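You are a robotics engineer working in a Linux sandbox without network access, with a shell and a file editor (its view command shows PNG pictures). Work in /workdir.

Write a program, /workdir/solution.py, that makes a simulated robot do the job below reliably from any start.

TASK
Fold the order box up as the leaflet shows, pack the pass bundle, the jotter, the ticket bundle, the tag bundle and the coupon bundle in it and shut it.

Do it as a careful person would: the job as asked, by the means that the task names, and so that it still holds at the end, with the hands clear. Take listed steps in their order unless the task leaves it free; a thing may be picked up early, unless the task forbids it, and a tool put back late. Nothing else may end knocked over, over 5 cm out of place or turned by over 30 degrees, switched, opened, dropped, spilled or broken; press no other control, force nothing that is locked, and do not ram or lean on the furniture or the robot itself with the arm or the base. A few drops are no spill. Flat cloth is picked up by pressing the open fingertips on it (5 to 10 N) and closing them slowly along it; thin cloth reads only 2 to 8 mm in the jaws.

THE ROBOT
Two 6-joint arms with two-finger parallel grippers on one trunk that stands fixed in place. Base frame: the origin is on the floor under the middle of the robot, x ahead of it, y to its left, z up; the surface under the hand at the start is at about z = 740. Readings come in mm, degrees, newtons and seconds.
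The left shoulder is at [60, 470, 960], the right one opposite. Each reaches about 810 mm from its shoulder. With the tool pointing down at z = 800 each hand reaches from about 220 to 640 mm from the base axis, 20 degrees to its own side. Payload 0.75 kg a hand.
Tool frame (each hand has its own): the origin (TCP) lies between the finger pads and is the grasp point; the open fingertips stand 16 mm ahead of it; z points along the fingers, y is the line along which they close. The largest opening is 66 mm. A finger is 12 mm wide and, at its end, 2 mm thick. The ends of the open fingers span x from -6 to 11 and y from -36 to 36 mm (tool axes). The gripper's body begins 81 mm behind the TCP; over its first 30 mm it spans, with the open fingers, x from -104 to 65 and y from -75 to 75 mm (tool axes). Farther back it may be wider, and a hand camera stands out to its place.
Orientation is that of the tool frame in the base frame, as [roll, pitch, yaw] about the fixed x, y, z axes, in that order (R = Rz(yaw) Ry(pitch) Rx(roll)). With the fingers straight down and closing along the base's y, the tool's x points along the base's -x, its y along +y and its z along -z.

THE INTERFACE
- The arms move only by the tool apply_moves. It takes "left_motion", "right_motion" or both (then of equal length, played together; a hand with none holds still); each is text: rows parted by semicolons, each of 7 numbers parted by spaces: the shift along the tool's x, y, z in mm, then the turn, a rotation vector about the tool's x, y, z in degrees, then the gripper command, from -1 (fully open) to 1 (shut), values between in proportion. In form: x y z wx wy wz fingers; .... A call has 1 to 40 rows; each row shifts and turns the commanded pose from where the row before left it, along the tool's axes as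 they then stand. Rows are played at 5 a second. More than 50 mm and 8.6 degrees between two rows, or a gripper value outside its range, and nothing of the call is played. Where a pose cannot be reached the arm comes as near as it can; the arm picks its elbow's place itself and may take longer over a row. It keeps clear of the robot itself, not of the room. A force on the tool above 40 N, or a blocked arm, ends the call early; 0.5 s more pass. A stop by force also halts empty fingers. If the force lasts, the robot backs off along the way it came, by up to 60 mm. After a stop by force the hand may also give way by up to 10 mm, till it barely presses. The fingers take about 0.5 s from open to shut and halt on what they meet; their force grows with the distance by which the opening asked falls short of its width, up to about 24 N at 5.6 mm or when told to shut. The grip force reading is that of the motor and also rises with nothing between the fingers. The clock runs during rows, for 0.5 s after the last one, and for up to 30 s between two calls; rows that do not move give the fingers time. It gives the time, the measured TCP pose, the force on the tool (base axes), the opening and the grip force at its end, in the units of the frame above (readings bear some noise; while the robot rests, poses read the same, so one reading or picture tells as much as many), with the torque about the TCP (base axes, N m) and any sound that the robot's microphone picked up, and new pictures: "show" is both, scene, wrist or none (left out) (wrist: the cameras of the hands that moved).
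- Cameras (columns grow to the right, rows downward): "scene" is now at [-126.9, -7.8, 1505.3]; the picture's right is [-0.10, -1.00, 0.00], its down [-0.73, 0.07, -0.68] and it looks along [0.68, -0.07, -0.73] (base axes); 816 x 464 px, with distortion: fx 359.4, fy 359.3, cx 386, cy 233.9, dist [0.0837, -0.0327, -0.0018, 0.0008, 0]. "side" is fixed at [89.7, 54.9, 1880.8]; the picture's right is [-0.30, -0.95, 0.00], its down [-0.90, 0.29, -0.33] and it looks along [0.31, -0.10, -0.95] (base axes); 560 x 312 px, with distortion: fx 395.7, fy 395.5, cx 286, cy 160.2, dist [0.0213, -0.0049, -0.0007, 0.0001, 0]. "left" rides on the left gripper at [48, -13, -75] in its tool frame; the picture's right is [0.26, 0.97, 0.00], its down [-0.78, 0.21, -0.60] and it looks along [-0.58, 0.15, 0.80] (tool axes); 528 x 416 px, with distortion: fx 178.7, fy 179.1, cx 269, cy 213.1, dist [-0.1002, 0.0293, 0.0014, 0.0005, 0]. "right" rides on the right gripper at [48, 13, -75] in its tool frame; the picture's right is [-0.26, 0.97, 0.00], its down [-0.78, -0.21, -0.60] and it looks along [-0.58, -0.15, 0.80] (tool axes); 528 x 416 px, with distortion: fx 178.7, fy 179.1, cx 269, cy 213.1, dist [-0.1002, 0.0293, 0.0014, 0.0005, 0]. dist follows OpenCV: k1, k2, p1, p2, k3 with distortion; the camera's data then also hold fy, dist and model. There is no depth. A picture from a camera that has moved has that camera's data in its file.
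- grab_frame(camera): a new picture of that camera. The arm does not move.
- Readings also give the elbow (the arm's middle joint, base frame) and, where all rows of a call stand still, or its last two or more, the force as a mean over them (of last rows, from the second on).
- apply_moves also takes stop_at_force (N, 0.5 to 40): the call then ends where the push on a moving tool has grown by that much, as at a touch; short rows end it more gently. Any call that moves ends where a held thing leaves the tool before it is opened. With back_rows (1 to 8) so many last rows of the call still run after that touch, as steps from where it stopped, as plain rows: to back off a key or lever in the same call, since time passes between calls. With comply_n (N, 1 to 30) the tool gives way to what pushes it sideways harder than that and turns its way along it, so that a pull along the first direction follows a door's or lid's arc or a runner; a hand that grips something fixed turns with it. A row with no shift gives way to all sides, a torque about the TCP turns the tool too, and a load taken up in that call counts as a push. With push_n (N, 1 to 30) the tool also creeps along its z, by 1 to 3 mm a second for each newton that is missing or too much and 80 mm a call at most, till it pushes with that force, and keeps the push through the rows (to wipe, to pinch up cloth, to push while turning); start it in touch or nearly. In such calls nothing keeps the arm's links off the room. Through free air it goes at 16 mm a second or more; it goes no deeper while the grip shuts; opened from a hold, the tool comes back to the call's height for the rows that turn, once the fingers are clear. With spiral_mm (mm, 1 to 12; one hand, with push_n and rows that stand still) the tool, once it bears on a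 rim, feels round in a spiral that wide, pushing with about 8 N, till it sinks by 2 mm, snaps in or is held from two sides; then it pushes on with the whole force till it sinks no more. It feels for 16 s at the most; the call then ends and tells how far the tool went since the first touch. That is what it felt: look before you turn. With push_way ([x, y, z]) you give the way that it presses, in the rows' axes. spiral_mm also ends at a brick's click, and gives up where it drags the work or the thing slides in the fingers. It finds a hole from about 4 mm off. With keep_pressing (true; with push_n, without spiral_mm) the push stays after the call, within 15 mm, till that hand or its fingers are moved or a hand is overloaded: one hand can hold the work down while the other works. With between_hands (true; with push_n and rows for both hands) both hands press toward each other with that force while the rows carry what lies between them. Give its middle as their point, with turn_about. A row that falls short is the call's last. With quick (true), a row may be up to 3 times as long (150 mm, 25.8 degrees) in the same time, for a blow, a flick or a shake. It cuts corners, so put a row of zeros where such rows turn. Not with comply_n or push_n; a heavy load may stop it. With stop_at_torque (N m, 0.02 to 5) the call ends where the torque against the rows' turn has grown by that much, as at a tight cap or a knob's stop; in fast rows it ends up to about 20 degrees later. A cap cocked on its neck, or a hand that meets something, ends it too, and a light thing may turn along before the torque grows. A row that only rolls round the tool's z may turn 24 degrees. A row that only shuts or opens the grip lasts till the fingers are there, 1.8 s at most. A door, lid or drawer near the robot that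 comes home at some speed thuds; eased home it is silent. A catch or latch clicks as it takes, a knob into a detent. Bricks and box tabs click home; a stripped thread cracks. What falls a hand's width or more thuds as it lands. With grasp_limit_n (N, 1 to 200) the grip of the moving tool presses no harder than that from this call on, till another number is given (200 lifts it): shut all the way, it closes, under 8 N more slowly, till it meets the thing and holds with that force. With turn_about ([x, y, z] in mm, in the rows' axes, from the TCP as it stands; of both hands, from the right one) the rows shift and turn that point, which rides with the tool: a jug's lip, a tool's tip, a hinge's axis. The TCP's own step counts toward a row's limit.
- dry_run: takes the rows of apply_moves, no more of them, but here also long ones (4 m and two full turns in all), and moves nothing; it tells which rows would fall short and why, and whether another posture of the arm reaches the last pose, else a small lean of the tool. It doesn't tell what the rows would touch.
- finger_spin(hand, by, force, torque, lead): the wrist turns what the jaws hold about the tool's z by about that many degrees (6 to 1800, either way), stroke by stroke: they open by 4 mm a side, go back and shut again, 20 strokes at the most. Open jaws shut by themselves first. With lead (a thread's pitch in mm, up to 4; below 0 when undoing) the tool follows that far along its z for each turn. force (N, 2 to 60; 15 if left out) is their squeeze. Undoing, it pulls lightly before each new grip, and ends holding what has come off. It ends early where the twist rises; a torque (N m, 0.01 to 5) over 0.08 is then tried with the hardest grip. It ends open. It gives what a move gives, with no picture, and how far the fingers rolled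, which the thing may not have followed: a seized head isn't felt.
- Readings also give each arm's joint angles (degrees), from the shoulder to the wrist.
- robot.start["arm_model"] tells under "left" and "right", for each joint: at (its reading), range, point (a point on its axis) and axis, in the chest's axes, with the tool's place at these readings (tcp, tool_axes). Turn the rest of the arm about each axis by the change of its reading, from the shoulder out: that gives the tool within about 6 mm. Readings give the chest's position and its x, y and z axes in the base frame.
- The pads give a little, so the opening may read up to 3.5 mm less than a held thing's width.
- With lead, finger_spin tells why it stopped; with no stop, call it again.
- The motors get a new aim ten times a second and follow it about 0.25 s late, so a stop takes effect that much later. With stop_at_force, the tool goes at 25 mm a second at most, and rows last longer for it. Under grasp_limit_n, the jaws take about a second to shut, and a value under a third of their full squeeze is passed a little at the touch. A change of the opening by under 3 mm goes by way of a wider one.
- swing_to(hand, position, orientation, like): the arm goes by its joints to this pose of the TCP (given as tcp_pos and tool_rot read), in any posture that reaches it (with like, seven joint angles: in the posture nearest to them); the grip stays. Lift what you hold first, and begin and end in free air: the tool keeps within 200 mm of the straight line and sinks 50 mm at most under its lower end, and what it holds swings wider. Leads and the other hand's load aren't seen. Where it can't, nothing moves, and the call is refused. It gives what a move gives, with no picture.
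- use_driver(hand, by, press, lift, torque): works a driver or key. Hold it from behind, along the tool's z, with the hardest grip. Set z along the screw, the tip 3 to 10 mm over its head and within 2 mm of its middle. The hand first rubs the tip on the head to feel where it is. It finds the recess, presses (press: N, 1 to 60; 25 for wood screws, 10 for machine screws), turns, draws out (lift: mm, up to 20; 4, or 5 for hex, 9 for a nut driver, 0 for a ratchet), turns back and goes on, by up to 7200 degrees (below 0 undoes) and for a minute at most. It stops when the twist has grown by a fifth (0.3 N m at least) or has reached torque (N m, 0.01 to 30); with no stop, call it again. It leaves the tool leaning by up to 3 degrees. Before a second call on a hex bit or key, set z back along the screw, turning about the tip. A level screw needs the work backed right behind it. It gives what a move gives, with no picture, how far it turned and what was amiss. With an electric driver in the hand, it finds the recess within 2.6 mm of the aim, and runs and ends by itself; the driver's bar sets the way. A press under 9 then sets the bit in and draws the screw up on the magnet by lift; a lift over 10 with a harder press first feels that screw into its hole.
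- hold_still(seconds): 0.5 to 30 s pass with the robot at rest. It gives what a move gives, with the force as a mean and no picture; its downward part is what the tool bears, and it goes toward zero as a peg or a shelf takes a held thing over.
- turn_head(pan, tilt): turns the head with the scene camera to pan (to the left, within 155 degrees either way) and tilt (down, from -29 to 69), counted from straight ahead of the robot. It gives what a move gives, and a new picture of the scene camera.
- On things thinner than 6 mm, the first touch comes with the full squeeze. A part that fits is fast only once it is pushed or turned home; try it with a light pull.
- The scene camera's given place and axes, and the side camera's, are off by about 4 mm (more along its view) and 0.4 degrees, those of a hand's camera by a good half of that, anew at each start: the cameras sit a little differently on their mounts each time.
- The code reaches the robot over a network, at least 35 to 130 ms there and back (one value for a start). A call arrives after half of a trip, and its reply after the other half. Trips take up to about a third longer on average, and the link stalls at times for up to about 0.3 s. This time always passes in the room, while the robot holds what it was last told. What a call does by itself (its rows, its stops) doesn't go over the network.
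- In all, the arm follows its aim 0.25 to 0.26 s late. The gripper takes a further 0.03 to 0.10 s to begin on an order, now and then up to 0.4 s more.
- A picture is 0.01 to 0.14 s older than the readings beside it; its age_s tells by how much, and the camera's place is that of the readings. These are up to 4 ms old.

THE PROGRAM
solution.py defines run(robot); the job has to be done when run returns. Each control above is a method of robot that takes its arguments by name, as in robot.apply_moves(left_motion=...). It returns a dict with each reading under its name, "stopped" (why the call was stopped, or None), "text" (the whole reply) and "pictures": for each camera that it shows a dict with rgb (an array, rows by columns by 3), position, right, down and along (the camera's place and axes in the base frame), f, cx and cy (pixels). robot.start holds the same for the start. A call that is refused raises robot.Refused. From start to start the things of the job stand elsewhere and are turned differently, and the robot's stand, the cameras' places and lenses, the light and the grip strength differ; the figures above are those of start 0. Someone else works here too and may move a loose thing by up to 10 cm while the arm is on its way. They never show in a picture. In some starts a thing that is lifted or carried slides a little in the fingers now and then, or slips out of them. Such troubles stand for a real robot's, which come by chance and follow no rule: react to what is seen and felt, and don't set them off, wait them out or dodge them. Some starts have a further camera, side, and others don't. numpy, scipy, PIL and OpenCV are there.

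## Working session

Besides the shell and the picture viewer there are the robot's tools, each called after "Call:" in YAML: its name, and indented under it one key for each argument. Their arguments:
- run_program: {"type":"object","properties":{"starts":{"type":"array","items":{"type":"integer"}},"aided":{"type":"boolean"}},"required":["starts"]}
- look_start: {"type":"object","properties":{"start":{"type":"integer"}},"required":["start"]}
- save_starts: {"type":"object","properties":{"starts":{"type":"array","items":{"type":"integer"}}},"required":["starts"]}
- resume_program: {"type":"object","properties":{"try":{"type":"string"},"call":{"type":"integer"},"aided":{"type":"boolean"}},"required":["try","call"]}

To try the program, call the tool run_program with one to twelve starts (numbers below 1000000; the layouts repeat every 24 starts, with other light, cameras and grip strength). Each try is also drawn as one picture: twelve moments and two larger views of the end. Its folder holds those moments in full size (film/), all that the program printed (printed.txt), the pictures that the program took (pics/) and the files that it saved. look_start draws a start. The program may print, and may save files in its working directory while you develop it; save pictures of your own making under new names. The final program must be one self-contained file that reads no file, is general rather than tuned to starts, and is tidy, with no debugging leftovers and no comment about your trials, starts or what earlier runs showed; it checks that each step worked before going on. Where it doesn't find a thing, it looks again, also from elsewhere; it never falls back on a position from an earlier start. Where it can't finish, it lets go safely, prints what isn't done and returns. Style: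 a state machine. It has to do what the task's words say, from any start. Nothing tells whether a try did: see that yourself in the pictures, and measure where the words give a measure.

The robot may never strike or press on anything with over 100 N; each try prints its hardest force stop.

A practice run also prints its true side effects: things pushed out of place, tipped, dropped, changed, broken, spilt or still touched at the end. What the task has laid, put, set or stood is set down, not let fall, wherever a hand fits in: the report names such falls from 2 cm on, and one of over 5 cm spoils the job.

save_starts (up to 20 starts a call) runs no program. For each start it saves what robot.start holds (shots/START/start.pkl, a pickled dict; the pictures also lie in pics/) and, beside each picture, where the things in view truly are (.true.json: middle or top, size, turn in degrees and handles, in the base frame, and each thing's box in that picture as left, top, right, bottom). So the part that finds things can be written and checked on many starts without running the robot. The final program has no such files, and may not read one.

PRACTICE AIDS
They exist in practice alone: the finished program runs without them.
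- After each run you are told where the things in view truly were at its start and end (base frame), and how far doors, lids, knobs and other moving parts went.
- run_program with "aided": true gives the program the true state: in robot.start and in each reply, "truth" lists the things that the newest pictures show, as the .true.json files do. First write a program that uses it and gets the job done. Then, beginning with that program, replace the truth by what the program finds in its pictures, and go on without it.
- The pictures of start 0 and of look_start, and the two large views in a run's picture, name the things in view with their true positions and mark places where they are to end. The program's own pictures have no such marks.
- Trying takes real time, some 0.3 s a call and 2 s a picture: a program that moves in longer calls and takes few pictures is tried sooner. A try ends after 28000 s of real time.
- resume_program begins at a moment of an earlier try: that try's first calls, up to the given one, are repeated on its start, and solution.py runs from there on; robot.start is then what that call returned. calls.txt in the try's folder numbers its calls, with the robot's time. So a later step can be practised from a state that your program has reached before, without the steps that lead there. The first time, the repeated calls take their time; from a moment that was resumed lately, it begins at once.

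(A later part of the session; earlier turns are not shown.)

```bash
cd /workdir && cat src/a_geom.py src/b_box.py
```

```text
import re
from collections import Counter, namedtuple
from itertools import product

import cv2
import numpy as np
from scipy.fft import irfft2, next_fast_len, rfft2
from scipy.ndimage import map_coordinates
from scipy.spatial.distance import cdist
from scipy.spatial.transform import Rotation

# ---------------------------------------------------------------- geometry
# Lengths are in mm, angles in degrees, forces in newtons.

HANDS = ("left", "right")
TABLE = 740.0
RAD = np.pi / 180


def vec(*values):
    return np.array(values, float)


def unit(v):
    return v / (np.linalg.norm(v, axis=-1, keepdims=True) + 1e-12)


def turn(rotvec):
    """Rotation matrix of a rotation vector."""
    return cv2.Rodrigues(np.asarray(rotvec, float) * RAD)[0]


def rotvec(matrix):
    return Rotation.from_matrix(matrix).as_rotvec() / RAD


def rx(angle):
    return turn([angle, 0, 0])


def ry(angle):
    return turn([0, angle, 0])


def rz(angle):
    return turn([0, 0, angle])


def wrap(angle, period=360):
    return (angle + period / 2) % period - period / 2


UP = vec(0, 0, 1)
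DOWN = ry(180)

# -------------------------------------------------------------- kinematics

SHOULDER = {"left": vec(60, 470, 960), "right": vec(60, -470, 960)}
UPPER_ARM, FOREARM, HAND, ELBOW_OFFSET = 305.94, 300.0, 199.7, 11.31
FINGER_TIP = 16.0
WIDEST = 66.0


def chain(hand, q):
    """TCP, tool axes, and a point on each joint's axis with its direction."""
    shoulder = SHOULDER[hand]
    waist = rz(q[0])
    elbow = shoulder + waist @ ry(q[1] + ELBOW_OFFSET)[:, 2] * UPPER_ARM
    fore = waist @ ry(q[1] + q[2])
    wrist = elbow + fore[:, 2] * FOREARM
    rolled = fore @ rz(q[3])
    tool = rolled @ ry(q[4]) @ rz(q[5])
    points = np.array([shoulder, shoulder, elbow, wrist, wrist, wrist])
    axes = np.array([UP, waist[:, 1], waist[:, 1], fore[:, 2], rolled[:, 1], tool[:, 2]])
    return wrist + tool[:, 2] * HAND, tool, points, axes


def joint_angles(hand, position, axes):
    """Inverse kinematics with the elbow up and the wrist not flipped."""
    d = position - axes[:, 2] * HAND - SHOULDER[hand]
    span = min(np.linalg.norm(d), UPPER_ARM + FOREARM - 0.2)
    waist = np.arctan2(d[1], d[0]) / RAD
    lean = np.arctan2(np.hypot(d[0], d[1]), d[2])
    lean -= np.arccos((UPPER_ARM**2 + span**2 - FOREARM**2) / (2 * UPPER_ARM * span))
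    bend = np.pi - np.arccos((UPPER_ARM**2 + FOREARM**2 - span**2) / (2 * UPPER_ARM * FOREARM))
    m = (rz(waist) @ ry((lean + bend) / RAD)).T @ axes
    wrist = vec(np.arctan2(m[1, 2], m[0, 2]), np.arccos(np.clip(m[2, 2], -1, 1)),
                np.arctan2(m[2, 1], -m[2, 0])) / RAD
    return np.r_[waist, lean / RAD - ELBOW_OFFSET, bend / RAD + ELBOW_OFFSET, wrist]


def reach_margin(hand, position, axes):
    """How far (roughly in degrees) a pose lies inside the arm's limits."""
    q = joint_angles(hand, position, axes)
    span = np.linalg.norm(position - axes[:, 2] * HAND - SHOULDER[hand])
    return min((604 - span) / 3, 70 - q[1], q[1] + 104, 178 - q[2], 126 - q[4], q[4] - 5,
               175 - abs(q[3]), 175 - abs(q[5]))


def read_pose(reply, hand):
    axes = Rotation.from_euler("xyz", reply[hand + "_tool_rot"], degrees=True).as_matrix()
    return np.array(reply[hand + "_tcp_pos"], float), axes


# ------------------------------------------------------------ the box model
# Box frame: the origin lies on the table under the middle of the base,
# X points to the far side wall, Y to the front wall, Z up.

CARD = 3.0
SIDE_X, WALL_Y, EAR_Y, WALL_HEIGHT = 96.5, 91.5, 88.0, 51.0
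TOP_Y, INNER_Y, INNER_END = 142.5, 149.2, 198.4
LID_Y, WING_X, WING_END, FLAP_Y, FLAP_END = -142.6, 91.8, 135.2, -315.7, -359.0
NEAR, FAR = -1, 1
FRONT, BACK = 1, -1


class Panel:
    """A convex piece of the blank, hinged to its parent."""

    def __init__(self, parent, hinge, outward, outline):
        self.parent = parent
        self.hinge = vec(*hinge, 0)
        self.axis = np.cross(vec(*outward, 0), UP)
        self.corners = np.array(outline, float)
        self.sides = np.roll(self.corners, -1, 0) - self.corners
        normals = unit(self.sides[:, ::-1] * [1, -1])
        self.normals = normals * np.sign(normals[0] @ (self.corners[0] - self.corners.mean(0)))
        self.limits = (self.normals * self.corners).sum(1)
        spans = [np.linspace(a, b, 2 + int((b - a) / 15)) for a, b in zip(self.corners.min(0), self.corners.max(0))]
        grid = np.stack(np.meshgrid(*spans, [0]), -1).reshape(-1, 3)
        self.grid = grid[self.contains(grid, 4)]

    def contains(self, points, margin=0.0):
        return (points[..., :2] @ self.normals.T < self.limits + margin).all(-1)


def make_panels():
    def both(*half):
        return list(half) + [(-x, y) for x, y in half[::-1]]

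    panels = {
        "base": Panel(None, (0, 0), (0, 1), both((SIDE_X, -WALL_Y), (SIDE_X, WALL_Y))),
        "front": Panel("base", (0, WALL_Y), (0, 1), both((97.5, WALL_Y), (97.5, TOP_Y))),
        "top": Panel("front", (0, TOP_Y), (0, 1), both((93.5, TOP_Y), (93.5, INNER_Y))),
        "inner": Panel("top", (0, INNER_Y), (0, 1), both((93.6, INNER_Y), (91.1, INNER_END))),
        "back": Panel("base", (0, -WALL_Y), (0, -1), both((97.5, -WALL_Y), (97.5, LID_Y))),
        "lid": Panel("back", (0, LID_Y), (0, -1), both((WING_X, LID_Y), (WING_X, FLAP_Y))),
        "flap": Panel("lid", (0, FLAP_Y), (0, -1), both((87.2, FLAP_Y), (76.2, FLAP_END))),
    }
    side = [(SIDE_X, -EAR_Y), (147.6, -EAR_Y), (147.6, EAR_Y), (SIDE_X, EAR_Y)]
    ear = [(99.6, EAR_Y), (145.7, EAR_Y), (145.7, 128.5), (135, 147.6), (99.6, 147.6)]
    wing = [(WING_X, -145), (113.8, -161.2), (127.3, -179.7), (WING_END, -197),
            (WING_END, -293.4), (WING_X, -309.7)]
    for s in (NEAR, FAR):
        panels["side", s] = Panel("base", (s * SIDE_X, 0), (s, 0), [(s * x, y) for x, y in side])
        panels["wing", s] = Panel("lid", (s * WING_X, 0), (s, 0), [(s * x, y) for x, y in wing])
        for e in (FRONT, BACK):
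            panels["ear", s, e] = Panel(("side", s), (0, e * EAR_Y), (0, e),
                                        [(s * x, e * y) for x, y in ear])
    return panels


PANELS = make_panels()
NAMES = list(PANELS)


def panel_frames(place, angles):
    """For each panel the axes and origin that carry its flat drawing into the room."""
    frames = {"base": (rz(place[2]), vec(place[0], place[1], TABLE + CARD / 2))}
    for name, angle in zip(NAMES[1:], angles):
        panel = PANELS[name]
        axes, origin = frames[panel.parent]
        folded = axes @ turn(panel.axis * angle)
        frames[name] = folded, origin + (axes - folded) @ panel.hinge
    return frames


def make_rim():
    """Points along all panels' edges: panel number, place and outward normal."""
    rim = []
    for number, panel in enumerate(PANELS.values()):
        for corner, side, normal in zip(panel.corners, panel.sides, panel.normals):
            length = np.linalg.norm(side)
            for along in np.linspace(3, length - 3, int(length / 6) if length > 12 else 0):
                rim.append([number, *(corner + side * along / length), 0, *normal, 0])
    rim = np.array(rim)
    return rim[:, 0].astype(int), rim[:, 1:4], rim[:, 4:]


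RIM_PANEL, RIM_POINT, RIM_NORMAL = make_rim()


def card_depth(frames, eye, rays):
    """Distance along each ray to the nearest panel (inf where it meets none)."""
    depth = np.full(len(rays), np.inf)
    for name, (axes, origin) in frames.items():
        start, way = (eye - origin) @ axes, rays @ axes
        for face in (-CARD / 2, CARD / 2):
            distance = (face - start[2]) / (way[:, 2] + 1e-9)
            hit = (distance > 0) & PANELS[name].contains(start + distance[:, None] * way)
            depth = np.where(hit, np.minimum(depth, distance), depth)
    return depth
```

```bash
cd /workdir && cat src/c_vision.py src/c_wbundles.py
```

```text
# ------------------------------------------------------------------ seeing

class View:
    """One picture with its camera's data and the arms' readings."""

    def __init__(self, camera, picture, reply):
        self.camera = camera
        self.rgb = np.asarray(picture["rgb"])
        self.position = np.array(picture["position"], float)
        self.axes = np.array([picture["right"], picture["down"], picture["along"]], float).T
        self.focal = vec(picture["f"], picture.get("fy", picture["f"]))
        self.centre = vec(picture["cx"], picture["cy"])
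        self.dist = picture.get("dist", [0] * 5)
        self.tools = {hand: read_pose(reply, hand) for hand in HANDS}
        self.joints = {hand: joint_angles(hand, *self.tools[hand]) for hand in HANDS}
        self.gaps = {hand: reply[hand + "_finger_gap"] for hand in HANDS}
        smooth = cv2.GaussianBlur(self.rgb.astype(np.float32), (0, 0), 0.7)
        self.light = smooth.mean(2)
        self.warmth = (smooth[..., 0] - smooth[..., 2]) / (3 * self.light + 30)
        self.black = np.float32((self.light < 0.3 * np.percentile(self.light, 80)) & (self.warmth < 0.07))

    def project(self, pose, points):
        local = (points - pose[0]) @ pose[1]
        depth = np.maximum(local[..., 2], 1)
        x, y = local[..., 0] / depth, local[..., 1] / depth
        k1, k2, p1, p2, k3 = self.dist
        r2 = np.minimum(x * x + y * y, 5)
        scale = 1 + r2 * (k1 + r2 * (k2 + r2 * k3))
        u = x * scale + 2 * p1 * x * y + p2 * (r2 + 2 * x * x)
        v = y * scale + 2 * p2 * x * y + p1 * (r2 + 2 * y * y)
        return np.stack([u, v], -1) * self.focal + self.centre

    def shows(self, pose, points, border=4):
        pixels = self.project(pose, points)
        size = vec(*self.light.shape[::-1])
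        ahead = unit(points - pose[0]) @ pose[1][:, 2] > 0.45
        return ahead & (pixels > border).all(-1) & (pixels < size - 1 - border).all(-1)


def sample(image, pixels):
    return map_coordinates(image, [pixels[..., 1], pixels[..., 0]], order=1, mode="nearest")


def hand_spheres(gap):
    """The gripper as spheres (x, y, z, radius) in its tool frame."""
    spheres = [(0, y, -93, 24) for y in (-60, -30, 0, 30, 60)]
    spheres += [(0, 0, z, 38) for z in (-120, -155, -190)]
    spheres += [(-50, 0, -120, 24), (-84, 0, -116, 30)]
    for s in (-1, 1):
        for z in (13, 7, 0, -8, -17, -27, -38, -50, -65):
            taper = min(16 - z, 70) / 74
            spheres.append((3, s * (gap / 2 + 1 + 8 * taper), z, 5.5 + 15 * taper))
    return np.array(spheres, float)


PLACE, ANGLES = slice(0, 3), slice(3, 17)
ARM = {"left": slice(17, 26), "right": slice(26, 35)}
MOUNT = {"left": slice(35, 41), "right": slice(41, 47), "scene": slice(47, 53), "side": slice(53, 59)}
JITTER = vec(0.15, 0.15, 0.15, 0.06, 0.06, 0.06)
EDGE_NOISE, EDGE_BIAS = 0.8, 0.5


def slot(name):
    return 2 + NAMES.index(name)


class Estimate:
    """Box place, crease angles and the errors of arms and cameras, with their covariance.

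    It is kept up to date by fitting the model's outline to the card's outline in pictures.
    """

    def __init__(self):
        self.x = np.zeros(59)
        self.x[:2] = 400, 40
        spread = np.zeros(59)
        spread[PLACE] = 10, 10, 3
        spread[ANGLES] = 0.05
        for hand in HANDS:
            spread[ARM[hand]] = 1.2, 0.6, 0.6, 2.5, 2.5, 2.5, 1.5, 1.5, 1.2
            spread[MOUNT[hand]] = 1.5, 1.5, 2.5, 0.2, 0.2, 0.2
        for camera in ("scene", "side"):
            spread[MOUNT[camera]] = 3, 3, 6, 0.35, 0.35, 0.35
        self.cov = np.diag(spread**2)

    def take(self, other):
        self.x, self.cov = other.x.copy(), other.cov.copy()
        return self

    def angle(self, name):
        return self.x[slot(name)]

    def suppose(self, name, angle, spread):
        """Take a crease to be at this angle, give or take the spread."""
        i = slot(name)
        self.x[i] = angle
        self.cov[i, :] = self.cov[:, i] = 0
        self.cov[i, i] = spread**2

    def supposing(self, angles):
        """A copy in which the creases have about these angles."""
        trial = Estimate().take(self)
        for name, angle in angles.items():
            trial.suppose(name, angle, 8)
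        return trial

    def settle(self):
        """Take the creases to stay as they are."""
        for name in NAMES[1:]:
            self.suppose(name, self.angle(name), 0.05)

    def loosen(self, shift, yaw):
        """Allow for the box having slid and turned."""
        self.cov[PLACE, PLACE] += np.diag([shift**2, shift**2, yaw**2])

    def frames(self, x=None):
        x = self.x if x is None else x
        return panel_frames(x[PLACE], x[ANGLES])

    def arm(self, hand, joints, x=None):
        """Where the tool and the joints truly are at these joint readings."""
        error = (self.x if x is None else x)[ARM[hand]]
        position, axes, points, _ = chain(hand, joints + error[:6])
        return position + error[6:], axes, points + error[6:]

    def reading(self, hand, position, axes):
        """The joint readings at which the tool truly has this pose."""
        error = self.x[ARM[hand]]
        return joint_angles(hand, position - error[6:], axes) - error[:6]

    def camera(self, view, x=None, jitter=np.zeros(6)):
        x = self.x if x is None else x
        position, axes = view.position, view.axes
        if view.camera in HANDS:
            read_position, read_axes = view.tools[view.camera]
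            true_position, true_axes, _ = self.arm(view.camera, view.joints[view.camera], x)
            change = true_axes @ read_axes.T
            position, axes = true_position + change @ (position - read_position), change @ axes
        error = x[MOUNT[view.camera]] + jitter
        return position + axes @ error[:3], axes @ turn(error[3:])

    def robot_hides(self, view, eye, points, margin):
        """Which points lie behind (or in line with) a part of the robot."""
        spheres = []
        for hand in HANDS:
            position, axes, joints = self.arm(hand, view.joints[hand])
            local = hand_spheres(view.gaps[hand])
            if hand == view.camera:
                local = local[local[:, 2] > -70]
            else:
                local = np.vstack([local, (50, 0, -80, 30)])
                local[:, 3] += margin
                for a, b in (joints[1:3], joints[2:4]):
                    spheres += [(*(a + (b - a) * t), 42 + margin) for t in np.linspace(0, 1, 8)]
            spheres += list(np.c_[position + local[:, :3] @ axes.T, local[:, 3] + 1])
        spheres = np.array(spheres)
        centres = spheres[:, :3] - eye
        along = unit(points - eye) @ centres.T
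        miss = (centres**2).sum(1) - along**2
        return ((along > 0) & (miss < spheres[:, 3]**2)).any(1)

    def outline(self, view, x, jitter, reach):
        """The model's edge points that this view should show against something other than card."""
        frames = self.frames(x)
        pose = self.camera(view, x, jitter)
        axes = np.array([frames[name][0] for name in NAMES])[RIM_PANEL]
        origins = np.array([frames[name][1] for name in NAMES])[RIM_PANEL]
        carry = lambda v: np.einsum("nij,nj->ni", axes, v)
        normals, faces = carry(RIM_NORMAL), axes[:, :, 2]
        sight = unit(pose[0] - origins - carry(RIM_POINT))
        facing, edge_on = (faces * sight).sum(1), (normals * sight).sum(1)
        local = RIM_POINT - np.outer(np.sign(facing * edge_on), UP) * CARD / 2
        points = origins + carry(local)
        tangents = np.cross(faces, normals)
        outward = unit(np.cross(tangents, sight))
        outward *= np.sign((outward * normals).sum(1))[:, None]
        keep = view.shows(pose, points)
        scale = np.linalg.norm(points - pose[0], axis=1)[:, None] / view.focal[0]
        for step in (1.5, 2 + reach / 2):
            rays = unit(points + outward * (0.7 + scale * step) - pose[0])
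            keep &= np.isinf(card_depth(frames, pose[0], rays))
        keep &= ~self.robot_hides(view, pose[0], points, 4 + reach / 2)
        keep &= (points[:, 0] - 180) * (pose[0][2] - 833) > (180 - pose[0][0]) * (833 - points[:, 2])
        pixels = view.project(pose, points)
        across = unit(view.project(pose, points + tangents) - pixels)[:, ::-1] * [1, -1]
        across *= np.sign((across * (view.project(pose, points + outward) - pixels)).sum(1))[:, None]
        keep &= sample(view.black, pixels - across * 2) + sample(view.black, pixels - across * (2 + reach)) < 1.5
        return RIM_PANEL[keep], local[keep], pixels[keep], across[keep]

    @staticmethod
    def edge_offsets(view, pixels, across, reach):
        """How far out along each normal the card ends, and whether an edge was found there."""
        steps = np.arange(-reach - 1, reach + 1.01, 0.5)
        profile = sample(view.warmth, pixels[:, None] + steps[:, None] * across[:, None])
        drop = profile[:, :-4] - profile[:, 4:]
        steps = steps[2:-2]
        best = (drop * (1 - 0.4 * (steps / reach)**2)).argmax(1)
        peak = drop[np.arange(len(best)), best]
        weight = np.maximum(drop - 0.6 * peak[:, None], 0) * (abs(steps - steps[best, None]) <= 2)
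        offsets = (weight * steps).sum(1) / (weight.sum(1) + 1e-9) + EDGE_BIAS
        return offsets, (peak > 0.03) & (best > 0) & (best < len(steps) - 1)

    def fit(self, views, reaches=(8, 5, 3, 3)):
        """Fit the estimate to the views; gives the share of the outline that then matches."""
        size = len(self.x)
        total = size + 6 * len(views)
        prior = np.zeros((total, total))
        prior[:size, :size] = np.linalg.inv(self.cov)
        prior[size:, size:] = np.diag(np.tile(JITTER, len(views))**-2.0)
        mean = np.r_[self.x, np.zeros(total - size)]
        state = mean.copy()
        for reach in reaches:
            terms = [self.linearise(view, state, size + 6 * k, reach) for k, view in enumerate(views)]
            slopes, offsets, found = (np.concatenate(part) for part in zip(*terms))
            step = np.zeros(total)
            for width in (reach, reach / 2, reach / 4, max(reach / 6, 0.6)):
                misses = offsets - slopes @ step
                weights = found / (1 + (misses / width)**2)**2 / EDGE_NOISE**2
                information = prior + slopes.T @ (slopes * weights[:, None])
                step = np.linalg.solve(information, slopes.T @ (weights * offsets) + prior @ (mean - state))
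            state += step
            self.x = state[:size].copy()
        self.cov = np.linalg.inv(information)[:size, :size]
        self.hits = np.sum(found & (abs(misses) < 1.5))
        self.misses = len(found) - self.hits
        return self.hits / (len(found) + 1)

    def linearise(self, view, state, first, reach):
        """Edge offsets in one view and their slopes by the state."""
        size, own = len(self.x), slice(first, first + 6)
        panel, local, pixels, across = self.outline(view, state[:size], state[own], reach)

        def placed(s):
            frames = self.frames(s)
            axes = np.array([frames[name][0] for name in NAMES])[panel]
            return np.array([frames[name][1] for name in NAMES])[panel] + np.einsum("nij,nj->ni", axes, local)

        points, pose = placed(state), self.camera(view, state, state[own])
        parts = [PLACE, ANGLES, MOUNT[view.camera], own, ARM.get(view.camera, slice(0, 0))]
        slopes = np.zeros((len(panel), len(state)))
        for i in np.r_[tuple(parts)]:
            nudged = state.copy()
            nudged[i] += 0.01
            if i < ANGLES.stop:
                moved = view.project(pose, placed(nudged))
            else:
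                moved = view.project(self.camera(view, nudged, nudged[own]), points)
            slopes[:, i] = ((moved - pixels) * across).sum(1) / 0.01
        return (slopes, *self.edge_offsets(view, pixels, across, reach))


def top_view(estimate, view, height, xs, ys):
    """The picture redrawn on a level plane (rows along x), and where the plane is seen."""
    points = np.stack([*np.meshgrid(xs, ys, indexing="ij"), np.full((len(xs), len(ys)), height)], -1)
    pose = estimate.camera(view)
    pixels = view.project(pose, points).astype(np.float32)
    seen = view.shows(pose, points, 1)
    seen &= ~estimate.robot_hides(view, pose[0], points.reshape(-1, 3), 8).reshape(seen.shape)
    seen &= (points[..., 0] - 180) * (pose[0][2] - 833) > (180 - pose[0][0]) * (833 - height)
    return cv2.remap(view.rgb, pixels[..., 0], pixels[..., 1], cv2.INTER_LINEAR).astype(np.float32), seen


def find_box(estimate, view, yaws):
    """Place (x, y, yaw) at which the box, folded as estimated, best covers the card seen in a wide view."""
    cell = 5.0
    xs, ys = np.arange(-200, 1100, cell), np.arange(-750, 750, cell)
    rgb, seen = top_view(estimate, view, TABLE, xs, ys)
    warmth = (rgb[..., 0] - rgb[..., 2]) / (rgb.sum(2) + 30)
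    middle = seen & (abs(xs - 430) < 200)[:, None] & (abs(ys) < 450)
    table, card = np.percentile(warmth[middle], (25, 90))
    vote = np.float32((np.clip((warmth - table) / (card - table), 0, 1) * 2 - 1) * seen)
    eye, centre = estimate.camera(view)[0], estimate.x[:2]
    best = (-1, None)
    for yaw in yaws:
        inside = np.zeros((161, 161), np.uint8)
        for name, (axes, origin) in panel_frames((*centre, yaw), estimate.x[ANGLES]).items():
            rays = origin + PANELS[name].corners @ axes[:, :2].T - eye
            shadow = eye[:2] + rays[:, :2] * (TABLE - eye[2]) / rays[:, 2:]
            cv2.fillConvexPoly(inside, np.int32(((shadow - centre) / cell + 80)[:, ::-1] * 16), 1, shift=4)
        shape = np.float32(2.0 * inside - cv2.dilate(inside, np.ones((9, 9), np.uint8)))
        scores = cv2.matchTemplate(vote, shape, cv2.TM_CCORR)
        i, j = np.unravel_index(scores.argmax(), scores.shape)
        score = scores[i, j] / abs(shape).sum()
        if score > best[0]:
            best = score, vec(xs[i + 80], ys[j + 80], wrap(yaw))
    return best[1]


# ----------------------------------------------------- seeing the bundles
# Colours are differences from the table's, on the scales of log_colours().

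BUNDLE_HEIGHT = 16.0
BUNDLES = {
    "pass bundle": (89, 51, (-0.28, 0.02, -0.05, 0.12)),
    "jotter": (89, 51, (0.04, 0.02, 0.13, 0.2)),
    "ticket bundle": (90, 45, (0.13, -0.36, -0.02, 0.12)),
    "tag bundle": (80, 45, (0.46, 0.52, 0.02, 0.12)),
    "coupon bundle": (80, 40, (0.03, 0.44, -0.08, 0.12)),
}
BAND_COLOUR = (0.46, 0.22, -0.07, 0.03)
ON_TABLE = (0, 0, -0.03, 0.07), (1, 1, 1, 0.8)            # the ground's colour, and the scales' weights
ON_CARD = (0.5, 0.14, -0.45, 0), (1, 1, 0.35, 0)


def log_colours(rgb, cell):
    """Warmth, greenness, lightness and fine print; a colour cast only adds a constant to them."""
    r, g, b = np.moveaxis(np.log(rgb + 10), -1, 0)
    light = (r + g + b) / 3
    size = 2 * int(5 / cell) + 1
    strokes = cv2.morphologyEx(light, cv2.MORPH_BLACKHAT, np.ones((size, size), np.uint8))
    return np.stack([r - b, 1.2 * (2 * g - r - b), 0.8 * (light + strokes),
                     cv2.GaussianBlur(np.minimum(3 * strokes, 0.5), (0, 0), 4 / cell)])


def bundle_regions(name, offsets, cell, parallax):
    """Soft masks of the ground round a bundle, its top, its band and the sides that show, in its own axes."""
    length, width, _ = BUNDLES[name]

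    def patch(middle, *half):
        return np.clip((half - abs(offsets - middle)) / cell + 0.5, 0, 1).prod(-1)

    top, band = patch(0, length / 2, width / 2), patch((0.277 * length, 0), 0.1 * length, width / 2)
    whole, around = (np.max([patch(t * parallax, length / 2 + rim, width / 2 + rim) for t in (0, 0.5, 1)], 0)
                     for rim in (0, 10))
    return np.float32([around - whole, top - band, band, whole - top])


def match_bundle(estimate, view, name, centre, reach, cell, yaws, floor=0.0, ground=ON_TABLE):
    """The place (x, y, yaw) within reach of the centre where the bundle matches best, and how well (0 to 1)."""
    eye = estimate.camera(view)[0]
    parallax = (eye[:2] - centre[:2]) * min(BUNDLE_HEIGHT / (eye[2] - TABLE - floor), 0.2)
    pad = int((68 + np.linalg.norm(parallax)) / cell)
    xs, ys = (c + cell * np.arange(-int(reach / cell) - pad, int(reach / cell) + pad + 1) for c in centre[:2])
    rgb, seen = top_view(estimate, view, TABLE + floor + BUNDLE_HEIGHT, xs, ys)
    seen &= cv2.blur(rgb.mean(2), (3, 3)) > 0.18 * np.percentile(view.light, 75)
    colours = log_colours(rgb, cell) * seen * np.reshape(ground[1], (4, 1, 1))
    shape = [next_fast_len(n) for n in seen.shape]
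    layers = rfft2(np.float32([seen, (colours**2).sum(0), *colours]), shape)
    colour = BUNDLES[name][2]
    palette = np.float32([ground[0], colour, BAND_COLOUR, (*colour[:2], colour[2] - 0.3, 0.15)]) * np.float32(ground[1])
    expected = palette[1:3] - palette[0]
    offsets = np.stack(np.meshgrid(*[cell * np.arange(pad, -pad - 1, -1)] * 2, indexing="ij"), -1)
    best = vec(*centre[:2], 0), 0.0
    for yaw in yaws:
        own = rz(yaw)[:2, :2]
        regions = bundle_regions(name, offsets @ own, cell, parallax @ own)
        sums = irfft2(rfft2(regions, shape)[:, None] * layers, shape)[..., 2 * pad:len(xs), 2 * pad:len(ys)]
        counts, count = sums[:, 0], sums[:, 0].sum(0) + 1
        shown, drawn = sums[:, 2:].sum(0), np.tensordot(palette.T, counts, 1)
        shared = np.tensordot(palette, sums[:, 2:], 2) - (shown * drawn).sum(0) / count
        spread = sums[:, 1].sum(0) + np.tensordot((palette**2).sum(1), counts, 1) - (shown**2 + drawn**2).sum(0) / count
        means = sums[:3, 2:] / (counts[:3, None] + 1)
        steps = means[1:] - means[0]
        likeness = np.tensordot(expected, steps, 2) / np.sqrt((expected**2).sum() * (steps**2).sum((0, 1)) + 1e-6)
        visible = np.min(counts[:3] / regions[:3].sum((1, 2))[:, None, None], 0)
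        scores = 2 * shared / (spread + 0.1) * np.maximum(likeness, 0)**4 * np.clip(visible / 0.45, 0, 1)
        i, j = np.unravel_index(scores.argmax(), scores.shape)
        if scores[i, j] > best[1]:
            best = vec(xs[i + pad], ys[j + pad], yaw), scores[i, j]
    return best


def spot_bundle(estimate, view, name, centres, reach, yaws, **where):
    """Search coarsely round each of the centres, then finely."""
    place, _ = max((match_bundle(estimate, view, name, centre, reach, 4.0, yaws, **where) for centre in centres),
                   key=lambda found: found[1])
    return match_bundle(estimate, view, name, place, 7, 1.0, place[2] + np.arange(-12, 13, 2), **where)
```

```bash
cd /workdir && cat src/d_arm.py src/e_plan.py
```

```text
# ------------------------------------------------------------------ moving

STIFFNESS = vec(1.0, 5.0, 3.5, 1.4, 1.8, 1.0)        # N m per degree
SAG = vec(0, 0.14, 0.14, 0.45, 0.45, 0)              # degrees per N m of weight
FRICTION = vec(0.14, 0.22, 0.12, 0.13, 0.13, 0.1)    # degrees of lag
LOAD_FRICTION = vec(0.08, 0.08, 0.08, 0.08, 0.08, 0)  # further degrees per N m


class Trouble(Exception):
    """A step did not work out."""


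class Stopped(Trouble):
    """The robot cut a move short."""


class Cramped(Trouble):
    """A hand cannot get to where it is needed."""


class Pose:
    """A true tool pose, with the opening and the force that the fingertips are to exert."""

    def __init__(self, position, axes, gap, force=(0, 0, 0)):
        self.position = np.array(position, float)
        self.axes = axes
        self.gap = gap
        self.force = np.array(force, float)

    def but(self, shift=(0, 0, 0), gap=None, force=None):
        return Pose(self.position + shift, self.axes, self.gap if gap is None else gap,
                    self.force if force is None else force)

    def toward(self, other, t):
        axes = self.axes @ turn(rotvec(self.axes.T @ other.axes) * t)
        mix = lambda a, b: a + (b - a) * t
        return Pose(mix(self.position, other.position), axes, mix(self.gap, other.gap),
                    mix(self.force, other.force))

    def tip(self, finger=0):
        return self.position + self.axes @ tip_offset(self.gap, finger)


def tip_offset(gap, finger):
    """The end of a finger's pad (finger: -1, 1, or 0 for the middle) in the tool frame."""
    return vec(3, finger * gap / 2, FINGER_TIP)


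def at_tip(point, axes, gap, finger=0, force=(0, 0, 0)):
    return Pose(point - axes @ tip_offset(gap, finger), axes, gap, force)


def weight_torques(hand, q):
    position, tool, points, axes = chain(hand, q)
    masses = [(1, 0.8, points[1] * 0.35 + points[2] * 0.65), (2, 0.32, points[2] * 0.65 + points[3] * 0.35),
              (3, 0.41, points[2] * 0.17 + points[3] * 0.83), (4, 0.115, points[3] + tool[:, 2] * 45),
              (5, 0.6, position + tool @ vec(-8, 0, -100))]
    torques = np.zeros(6)
    for link, mass, centre in masses:
        torques[:link + 1] += (np.cross(centre - points, -0.00981 * mass * UP) * axes).sum(1)[:link + 1]
    return torques


class Arm:
    """Turns wanted true poses into rows, making up for sag, friction and give."""

    def __init__(self, hand, estimate):
        self.hand = hand
        self.estimate = estimate
        self.goal = self.command = self.strain = None
        self.drag = np.zeros(6)
        self.trim = np.zeros(3)     # what is added to the wanted place because the tool fell short
        self.adrift = True          # whether the robot's commanded pose is known only roughly

    def aim(self, pose):
        """The pose to command so that the tool comes to the wanted one."""
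        q = self.estimate.reading(self.hand, pose.position + self.trim, pose.axes)
        position, tool, points, axes = chain(self.hand, q)
        levers = position + tool[:, 2] * FINGER_TIP - points
        push = (np.cross(levers, pose.force) * axes).sum(1) / 1000
        weight = weight_torques(self.hand, q)
        strain = q + push / STIFFNESS
        if self.strain is not None:
            self.drag = np.clip(self.drag + (strain - self.strain) / 0.15, -1, 1)
        self.strain = strain
        lag = self.drag * (FRICTION + LOAD_FRICTION * abs(push - weight))
        return chain(self.hand, strain - SAG * weight + lag)[:2]

    def restart(self, pose):
        """Take the arm to be at rest in this pose."""
        self.strain, self.drag, self.trim, self.adrift = None, np.zeros(6), np.zeros(3), True
        self.command, self.goal = self.aim(pose), pose

    def row(self, pose):
        """A row toward the pose, and whether it gets there."""
        target, start = Pose(*self.aim(pose), 0), Pose(*self.command, 0)
        count = 1 + int(max(np.linalg.norm(target.position - start.position) / 49,
                            np.linalg.norm(rotvec(start.axes.T @ target.axes)) / 8.4))
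        step = start.toward(target, 1 / count)
        self.command, self.goal = (step.position, step.axes), pose
        return np.r_[(step.position - start.position) @ start.axes, rotvec(start.axes.T @ step.axes),
                     np.clip(1 - 2 * pose.gap / WIDEST, -1, 1)], count == 1

    def route(self, poses, speed, spin):
        """The poses with steps filled in between them."""
        route, before = [], self.goal
        for pose in poses:
            count = 1 + int(max(np.linalg.norm(pose.position - before.position) / speed,
                                np.linalg.norm(rotvec(before.axes.T @ pose.axes)) / spin,
                                np.linalg.norm(pose.force - before.force) / 6) - 1e-6)
            route += [before.toward(pose, k / count) for k in range(1, count + 1)]
            before = pose
        return route


class Rig:
    """The robot with its two arms, its cameras and what they have shown."""

    def __init__(self, robot):
        self.robot = robot
        self.reply = robot.start
        self.estimate = Estimate()
        self.arms = {hand: Arm(hand, self.estimate) for hand in HANDS}
        self.bundles = {}       # where each bundle was last seen
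        self.packed = []
        self.carried = None     # the hand that holds a bundle, and the pose where it took it
        self.outcomes = [{}]    # the crease angles that the last step may have left
        self.focus = 0          # the y, in the box's frame, of the part that is being worked on
        self.clicks = self.pinches = 0
        self.peaks = {}         # how far each crease has been bent

    def listen(self, reply):
        self.clicks += sum(line.count("click") for line in reply["text"].splitlines() if line.startswith("heard"))
        return reply

    def note(self, reply):
        self.reply = self.listen(reply)
        return reply

    def now(self, hand):
        """The tool's true pose, from the newest reading."""
        joints = joint_angles(hand, *read_pose(self.reply, hand))
        return Pose(*self.estimate.arm(hand, joints)[:2], self.reply[hand + "_finger_gap"])

    def goal(self, hand):
        return self.arms[hand].goal

    def shortfall(self, hand):
        return self.goal(hand).position - self.now(hand).position

    def trim(self, hand, share=(1, 1, 0)):
        """Make up, from now on, for what the hand has come to rest off its goal."""
        self.arms[hand].trim += np.clip(self.shortfall(hand) * share, -8, 8)

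    def swing(self, hand, pose):
        """Go to a pose in free air by the joints, which also tells where the command stands."""
        arm = self.arms[hand]
        arm.restart(pose.but(gap=self.reply[hand + "_finger_gap"]))
        position, axes = arm.command
        like = np.insert(joint_angles(hand, position, axes), 2, 0)
        if hand == "left":
            like *= (-1, 1, 1, 1, -1, 1, -1)
        orientation = Rotation.from_matrix(axes).as_euler("xyz", degrees=True)
        self.note(self.robot.swing_to(hand=hand, position=position.tolist(),
                                      orientation=orientation.tolist(), like=like.tolist()))
        arm.adrift = False

    def move(self, ways, speed=30, spin=6, wait=0, carrying=False, **options):
        """Take each hand through its list of poses, then stay for so many rows."""
        routes = {hand: self.arms[hand].route(poses, speed, spin) for hand, poses in ways.items()}
        for hand, route in routes.items():
            if min(reach_margin(hand, *chain(hand, self.estimate.reading(hand, p.position, p.axes))[:2])
                   for p in route) < 0.5:
                raise Cramped("a pose is out of the %s hand's reach" % hand)
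        done, length = 0, max(map(len, routes.values())) + wait
        while done < length:
            texts, reached = {hand: [] for hand in routes}, []
            while done < length and len(reached) < 40:
                rows = {hand: self.arms[hand].row(route[min(done, len(route) - 1)]) for hand, route in routes.items()}
                for hand, (row, _) in rows.items():
                    texts[hand].append(" ".join("%.4f" % v for v in row))
                done += all(there for _, there in rows.values())
                reached.append(done)
            reply = self.note(self.robot.apply_moves(
                **{hand + "_motion": ";".join(rows) for hand, rows in texts.items()}, **options))
            stop = reply["stopped"] or ("out of reach" if "out of reach" in reply["text"] else "")
            if stop:
                for hand in HANDS:
                    self.arms[hand].restart(self.now(hand))
                if carrying or "left the tool" not in stop:
                    raise Stopped(stop)
                row = re.search(r"row (\d+)", stop)
                done = min(reached[int(row[1]) - 1] if row else done, length - 1)

    def view(self, camera):
        reply = self.listen(self.robot.grab_frame(camera=camera))
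        return View(camera, reply["pictures"][camera], self.reply)


# ---------------------------------------------------------- choosing poses

SIDE_OF = {"left": 1, "right": -1}
OTHER = {"left": "right", "right": "left"}
PLATE_X, PLATE_Z = 185.0, 846.0       # the robot's own deck, with the margin that it keeps
LEAFLET_X, LEAFLET_Y = 598.0, 320.0


def box_axes(rig):
    return rz(rig.estimate.x[2])


def box_point(rig, x, y, z):
    return vec(*rig.estimate.x[:2], TABLE) + box_axes(rig) @ vec(x, y, z)


def lid_slope(rig):
    return rig.estimate.angle("back") + rig.estimate.angle("lid")


def pointing(closing, lean=(0, 0, 0)):
    """Tool axes with y along the closing line, pointing down, then turned by the lean."""
    y = unit(np.array(closing, float))
    return turn(lean) @ np.array([np.cross(y, -UP), y, -UP]).T


def heading(hand, point):
    d = point - SHOULDER[hand]
    return np.arctan2(d[1], d[0]) / RAD


def leaning(direction, lean):
    """Tool axes with the fingers pointing down and, by the lean, along the direction."""
    return rz(direction) @ ry(-lean) @ DOWN


def resting_on(point, axes, gap, force):
    """The pose in which the lowest corner of the fingertips lies level with the point."""
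    return at_tip(point + UP * 5 * abs(axes[2, 0]), axes, gap, 0, (0, 0, -force))


def looking(hand, target, distance, tilt, direction, roll=0):
    """A pose from which the hand's camera sees the target just beside the fingers."""
    axes = leaning(direction, tilt) @ rz(roll)
    sight = axes @ unit(vec(-0.2, 0.08 * SIDE_OF[hand], 1))
    eye = target - sight * distance
    return within_reach(hand, Pose(eye - axes @ vec(48, -13 * SIDE_OF[hand], -75), axes, WIDEST))


def spheres_of(poses, fingers=True):
    """The gripper's spheres in the room for each of the poses."""
    every = []
    for pose in poses:
        local = np.vstack([hand_spheres(pose.gap), (45, 0, -90, 23)])
        local = local[local[:, 2] < (99 if fingers else -60)]
        every.append(np.c_[pose.position + local[:, :3] @ pose.axes.T, local[:, 3]])
    return np.vstack(every)


def gap_between(a, b):
    return (cdist(a[:, :3], b[:, :3]) - a[:, 3:] - b[:, 3]).min()


def forearm_spheres(hand, poses):
    spheres = []
    for pose in poses:
        elbow, wrist = chain(hand, joint_angles(hand, pose.position, pose.axes))[2][2:4]
        spheres += [(*(wrist + (elbow - wrist) * t), 40) for t in (0, 0.15, 0.3, 0.45)]
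    return np.array(spheres)


def card_spheres(frames):
    return np.vstack([np.c_[origin + PANELS[name].grid @ axes.T, np.full(len(PANELS[name].grid), 2)]
                      for name, (axes, origin) in frames.items()])


def lid_spheres(estimate):
    return card_spheres({name: frame for name, frame in estimate.frames().items() if "lid" in (name, PANELS[name].parent)})


def freedom(hand, poses):
    """The least room (in mm, reach counted alike) that the gripper's body has from the fixed things along the poses."""
    x, y, z, radius = spheres_of(poses, fingers=False).T
    deck = np.hypot(np.maximum(x - PLATE_X, 0), np.maximum(z - PLATE_Z, 0)) - radius
    leaflet = np.maximum((LEAFLET_X + 0.55 * (z - TABLE) - x) * 0.87, abs(y) - LEAFLET_Y) - radius
    reach = min(reach_margin(hand, pose.position, pose.axes) for pose in poses)
    return min(deck.min(), leaflet.min(), (z - TABLE - radius).min(), 3 * reach - 9, 8 * reach - 24)


def card_room(hand, poses, card, fingers=True):
    return gap_between(np.vstack([spheres_of(poses, fingers), forearm_spheres(hand, poses)]), card)


def ranked(estimate, hand, ways, enough=20):
    """(score, poses) for each way, given as (cost, poses); the best first."""
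    card = card_spheres(estimate.frames())
    scored = [(min(freedom(hand, poses), card_room(hand, poses, card, False), enough) - cost, poses) for cost, poses in ways]
    return sorted(scored, key=lambda pair: -pair[0])


def choose(rig, ways, creases={}):
    """One of its ways for each hand, such that they have most room from each other and from the box with these creases."""
    best = {}
    for hand, options in ways.items():
        best[hand] = [option for option in ranked(rig.estimate.supposing(creases), hand, options)[:12] if option[0] > -12]
        if not best[hand]:
            raise Cramped("the %s hand has no room" % hand)
    if len(best) == 1:
        say("  choose", {h: round(o[0][0]) for h, o in best.items()})
        return {hand: options[0][1] for hand, options in best.items()}
    shapes = {hand: [spheres_of(poses) for _, poses in options] for hand, options in best.items()}
    pairs = [(left[0] + right[0] + 2 * min(gap_between(a, b), 25), left[1], right[1], left[0], right[0], gap_between(a, b))
             for left, a in zip(best["left"], shapes["left"]) for right, b in zip(best["right"], shapes["right"])]
    _, left, right, *rest = max(pairs, key=lambda pair: pair[0])
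    say("  choose", vec(*rest))
    return {"left": left, "right": right}


def within_reach(hand, pose):
    """The pose, drawn toward the shoulder if the arm would have to stretch for it."""
    wrist = pose.position - pose.axes[:, 2] * HAND - SHOULDER[hand]
    return pose.but(-unit(wrist * (1, 1, 0)) * max(np.linalg.norm(wrist) - 590, 0))


def transit(hand, start, end, corners=(), step=39):
    """Poses along straight lines by way of the corners (x, y), with the tool turning as the joints would turn it."""
    a, b = (joint_angles(hand, pose.position, pose.axes) for pose in (start, end))
    points = np.array([start.position[:2], *corners, end.position[:2]])
    lengths = np.r_[0, np.cumsum(np.linalg.norm(np.diff(points, axis=0), axis=1) + 1e-3)]
    count = 1 + int(max(abs(b - a).max() / 30, lengths[-1] / step))
    poses = []
    for t in np.union1d(np.arange(1, count) / count, lengths[1:-1] / lengths[-1]):
        x, y = (np.interp(t * lengths[-1], lengths, column) for column in points.T)
        z = start.position[2] + (end.position[2] - start.position[2]) * t
        poses.append(within_reach(hand, Pose((x, y, z), chain(hand, a + (b - a) * t)[1], end.gap)))
    return poses + [end]


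def travel(rig, targets, height=130):
    """Take the hands up, across and down to the targets: the fingertips at least so high, and over the lid if need be."""
    lid = lid_spheres(rig.estimate)

    def across(hand, height):
        start, end = (within_reach(hand, pose.but(UP * max(TABLE + height - pose.tip()[2], 0), force=(0, 0, 0)))
                      for pose in (rig.goal(hand), targets[hand]))
        return [start, *transit(hand, start, end)]

    ways = {}
    for hand, target in targets.items():
        way = across(hand, height)
        if card_room(hand, way, lid) < min(card_room(hand, [way[0], way[-1]], lid) - 3, 30):
            way = across(hand, max(lid[:, 2].max() + 35 - TABLE, height))
        rig.arms[hand].trim[:] = 0
        if rig.arms[hand].adrift:
            rig.move({hand: way[:1]})
            rig.swing(hand, way[0])
        ways[hand] = way + [target]
    rig.move(ways, speed=40, spin=8)
```

```bash
cd /workdir && cat src/f_steps.py
```

```text
# ------------------------------------------------- watching and placing the box

CAMERAS = ("scene", *HANDS)
FITTING = 0.7               # the least share of the outline that matches where the estimate is right


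class Moved(Trouble):
    """The box is not where it was."""


def rest_pose(hand):
    return Pose((330, SIDE_OF[hand] * 430, 1020), DOWN, WIDEST)


def rest(rig):
    travel(rig, {hand: rest_pose(hand) for hand in HANDS})


def best_fit(rig, views, guesses=({},), reaches=(12, 8, 5, 3, 3)):
    """Of the guesses (crease angles by name, the likeliest first) the one that fits the views best, with its match."""
    trials = [rig.estimate.supposing(guess) for guess in guesses]
    matches = [trial.fit(views, reaches) for trial in trials]
    best = np.argmax([trial.hits - 2 * trial.misses - 6 * rank for rank, trial in enumerate(trials)])
    say("  fit", vec(*matches) * 100, [int(t.hits - 2 * t.misses) for t in trials], describe(trials[best]), true_state(rig))
    return matches[best], trials[best]


def search_box(rig, guesses=({},)):
    """Find the box anew from the head, with the hands out of the way."""
    rest(rig)
    view = rig.view("scene")
    rig.estimate.x[PLACE] = find_box(rig.estimate, view, rig.estimate.x[2] + np.arange(-180, 180, 4))
    rig.estimate.loosen(10, 3)
    match, trial = best_fit(rig, [view], guesses, (8, 5, 3, 3))
    if match < FITTING:
        raise Moved("the box is not to be seen as it should be")
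    rig.estimate.take(trial)


def calibrate(rig):
    """Learn the errors of each arm from how the flat blank looks to its camera in several postures."""
    for hand in HANDS:
        fitted = 0
        for x, y, distance, tilt, swivel, roll in (
                (0, 90, 330, 10, 0, 0), (-40, 120, 230, 5, 0, 70), (40, 120, 230, 5, 0, -70),
                (0, 110, 230, 35, 30, 0), (-60, 60, 230, 30, -35, 0)):
            target = box_point(rig, x, y if hand == "left" else -y - 60, 0)
            pose = looking(hand, target, distance, tilt, heading(hand, target) + swivel, roll)
            if reach_margin(hand, pose.position, pose.axes) < 4:
                continue
            travel(rig, {hand: pose})
            rig.move({hand: [pose]})
            match, trial = best_fit(rig, [rig.view(hand)], reaches=(24, 16, 10, 5, 3, 3)[fitted > 1:])
            if match > FITTING:
                rig.estimate.take(trial)
                fitted += 1
        travel(rig, {hand: rest_pose(hand)})
        confirm_box(rig)
        if fitted < 3:
            raise Moved("the %s hand does not see the blank where it should be" % hand)


def stand_back(rig):
    """Take both hands out of the way, to where their cameras see the part of the box that is being worked on."""
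    lids = np.vstack([lid_spheres(rig.estimate.supposing(outcome)) for outcome in [{}, *rig.outcomes]])
    poses = {}
    for hand in HANDS:
        target = box_point(rig, 0, rig.focus, 0) + vec(0, 70 * SIDE_OF[hand], 0)
        options = []
        for distance, tilt, swivel in product((290, 340, 390), (25, 40), (15, -10, -35)):
            pose = looking(hand, target, distance, tilt, heading(hand, target) - swivel * SIDE_OF[hand])
            cost = distance / 25 + tilt / 5 - swivel / 15
            options.append((min(freedom(hand, [pose]) + 25, card_room(hand, [pose], lids), 35) - cost, pose))
        poses[hand] = max(options, key=lambda pair: pair[0])[1]
    travel(rig, poses)


def inspect(rig):
    """See where the box is now, and which of the outcomes of the last step has come about."""
    rig.estimate.loosen(5, 2)
    for attempt in range(2):
        stand_back(rig)
        match, trial = best_fit(rig, [rig.view(camera) for camera in CAMERAS], rig.outcomes, (16, 10, 5, 3, 3))
        if match > FITTING:
            rig.estimate.take(trial).settle()
            rig.outcomes = [{}]
            return
        if attempt == 0:
            search_box(rig, rig.outcomes)
    raise Moved("the box is not to be seen as it should be")


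def confirm_box(rig):
    """Make sure that the box has stayed where it was while the hands were on their way."""
    trial = Estimate().take(rig.estimate)
    trial.loosen(5, 2)
    match = trial.fit([rig.view("scene")], (6, 3, 3))
    shift = abs(trial.x - rig.estimate.x)[PLACE]
    say("  confirm %.2f" % match, shift)
    if match < 0.55 or (shift > (5, 5, 2.5)).any():
        raise Moved("the box has been moved")


def hover(pose, height=15):
    return pose.but(UP * height, force=(0, 0, 0))


def withdrawn(pose, distance):
    return pose.but(-pose.axes[:, 2] * distance, force=(0, 0, 0))


def take_places(rig, ways, heights={}):
    """Bring each hand down from above to the first pose of its way."""
    travel(rig, {hand: hover(poses[0], heights.get(hand, 15)) for hand, poses in ways.items()})
    confirm_box(rig)
    for hand in ways:
        rig.trim(hand)
    rig.move({hand: [hover(poses[0], 0), poses[0]] for hand, poses in ways.items()}, speed=5)


def let_go(rig, hand):
    rig.move({hand: [hover(rig.goal(hand), 0), hover(rig.goal(hand))]})


def slide_places(start, end):
    count = 2 + int(max(np.linalg.norm((end - start)[:2]) / 10, abs(end - start)[2] / 2.5))
    return [start + (end - start) * t for t in np.linspace(0, 1, count)]


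def slide_spots(rig):
    """For each hand the spots (cost, x, y) where the card is flat and free."""
    front = [(0, 0, 120), (2, -50, 120), (2, 50, 120)] if rig.estimate.angle("front") < 5 else []
    return {"left": front + [(3, 0, 50), (4, -40, 40), (4, 40, 40)],
            "right": [(0, 0, -200), (2, -40, -200), (2, 40, -200), (4, 0, -130), (4, 0, -270)]}


def slide_box(rig, place, press=9):
    """Press a fingertip of each hand on the flat card and slide the box over the table to the place."""
    places = slide_places(rig.estimate.x[PLACE], place)
    options = {hand: [] for hand in HANDS}
    for hand, spots in slide_spots(rig).items():
        for (cost, *spot), lean in product(spots, (0, 10, 20, 30, 38)):
            points = [vec(*p[:2], TABLE) + rz(p[2]) @ (*spot, CARD) for p in places]
            drag = unit(points[-1] - points[0]) * press * 0.6
            poses = [resting_on(point, leaning(heading(hand, np.mean(points, 0)), lean), 0, press) for point in points]
            options[hand].append((cost + abs(lean - 10) / 5, poses[:1] + [pose.but(force=pose.force + drag) for pose in poses]))
    ways = choose(rig, options)
    take_places(rig, ways)
    rig.move({hand: poses[1:] for hand, poses in ways.items()})
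    for hand in HANDS:
        rig.trim(hand)
    rig.move({hand: poses[-1:] for hand, poses in ways.items()}, wait=1)
    rig.estimate.x[PLACE] = place
    rig.estimate.loosen(6, 2)
    for arm in rig.arms.values():
        arm.trim[:] = 0
    rig.move({hand: [poses[-1].but(force=(0, 0, -press)), hover(poses[-1], 0), hover(poses[-1])]
              for hand, poses in ways.items()})


def drag_box(rig, place):
    """Take the front wall between the left hand's fingers and draw and turn the tray over the table to the place."""
    def way(flip, pitch, x=-3):
        def pose(place, gap):
            point = vec(*place[:2], TABLE) + rz(place[2]) @ (x, WALL_Y - 3.3, WALL_HEIGHT - 13)
            return at_tip(point, rz(place[2]) @ pointing((0, flip, 0), (0, pitch, 0)), gap)
        start = rig.estimate.x[PLACE]
        return [pose(start, 30), *[pose(p, 0) for p in slide_places(start, place)], pose(place, 30)]

    poses = choose(rig, {"left": [(abs(pitch) / 3, way(flip, pitch)) for flip in (1, -1) for pitch in (0, 10, -10)]})["left"]
    travel(rig, {"right": rest_pose("right")})
    take_places(rig, {"left": poses}, {"left": 30})
    rig.move({"left": poses[1:2]}, wait=2)
    say("  drag grip", rig.reply["left_finger_gap"], rig.reply["left_grip_force"])
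    probe(rig, ("scene",), "gripped")
    rig.move({"left": poses[2:-1]}, spin=3, wait=2)
    probe(rig, ("scene",), "dragged")
    rig.estimate.x[PLACE] = place
    rig.estimate.loosen(8, 5)
    rig.move({"left": [poses[-1], poses[-1], hover(poses[-1], 40)]}, speed=15)
```

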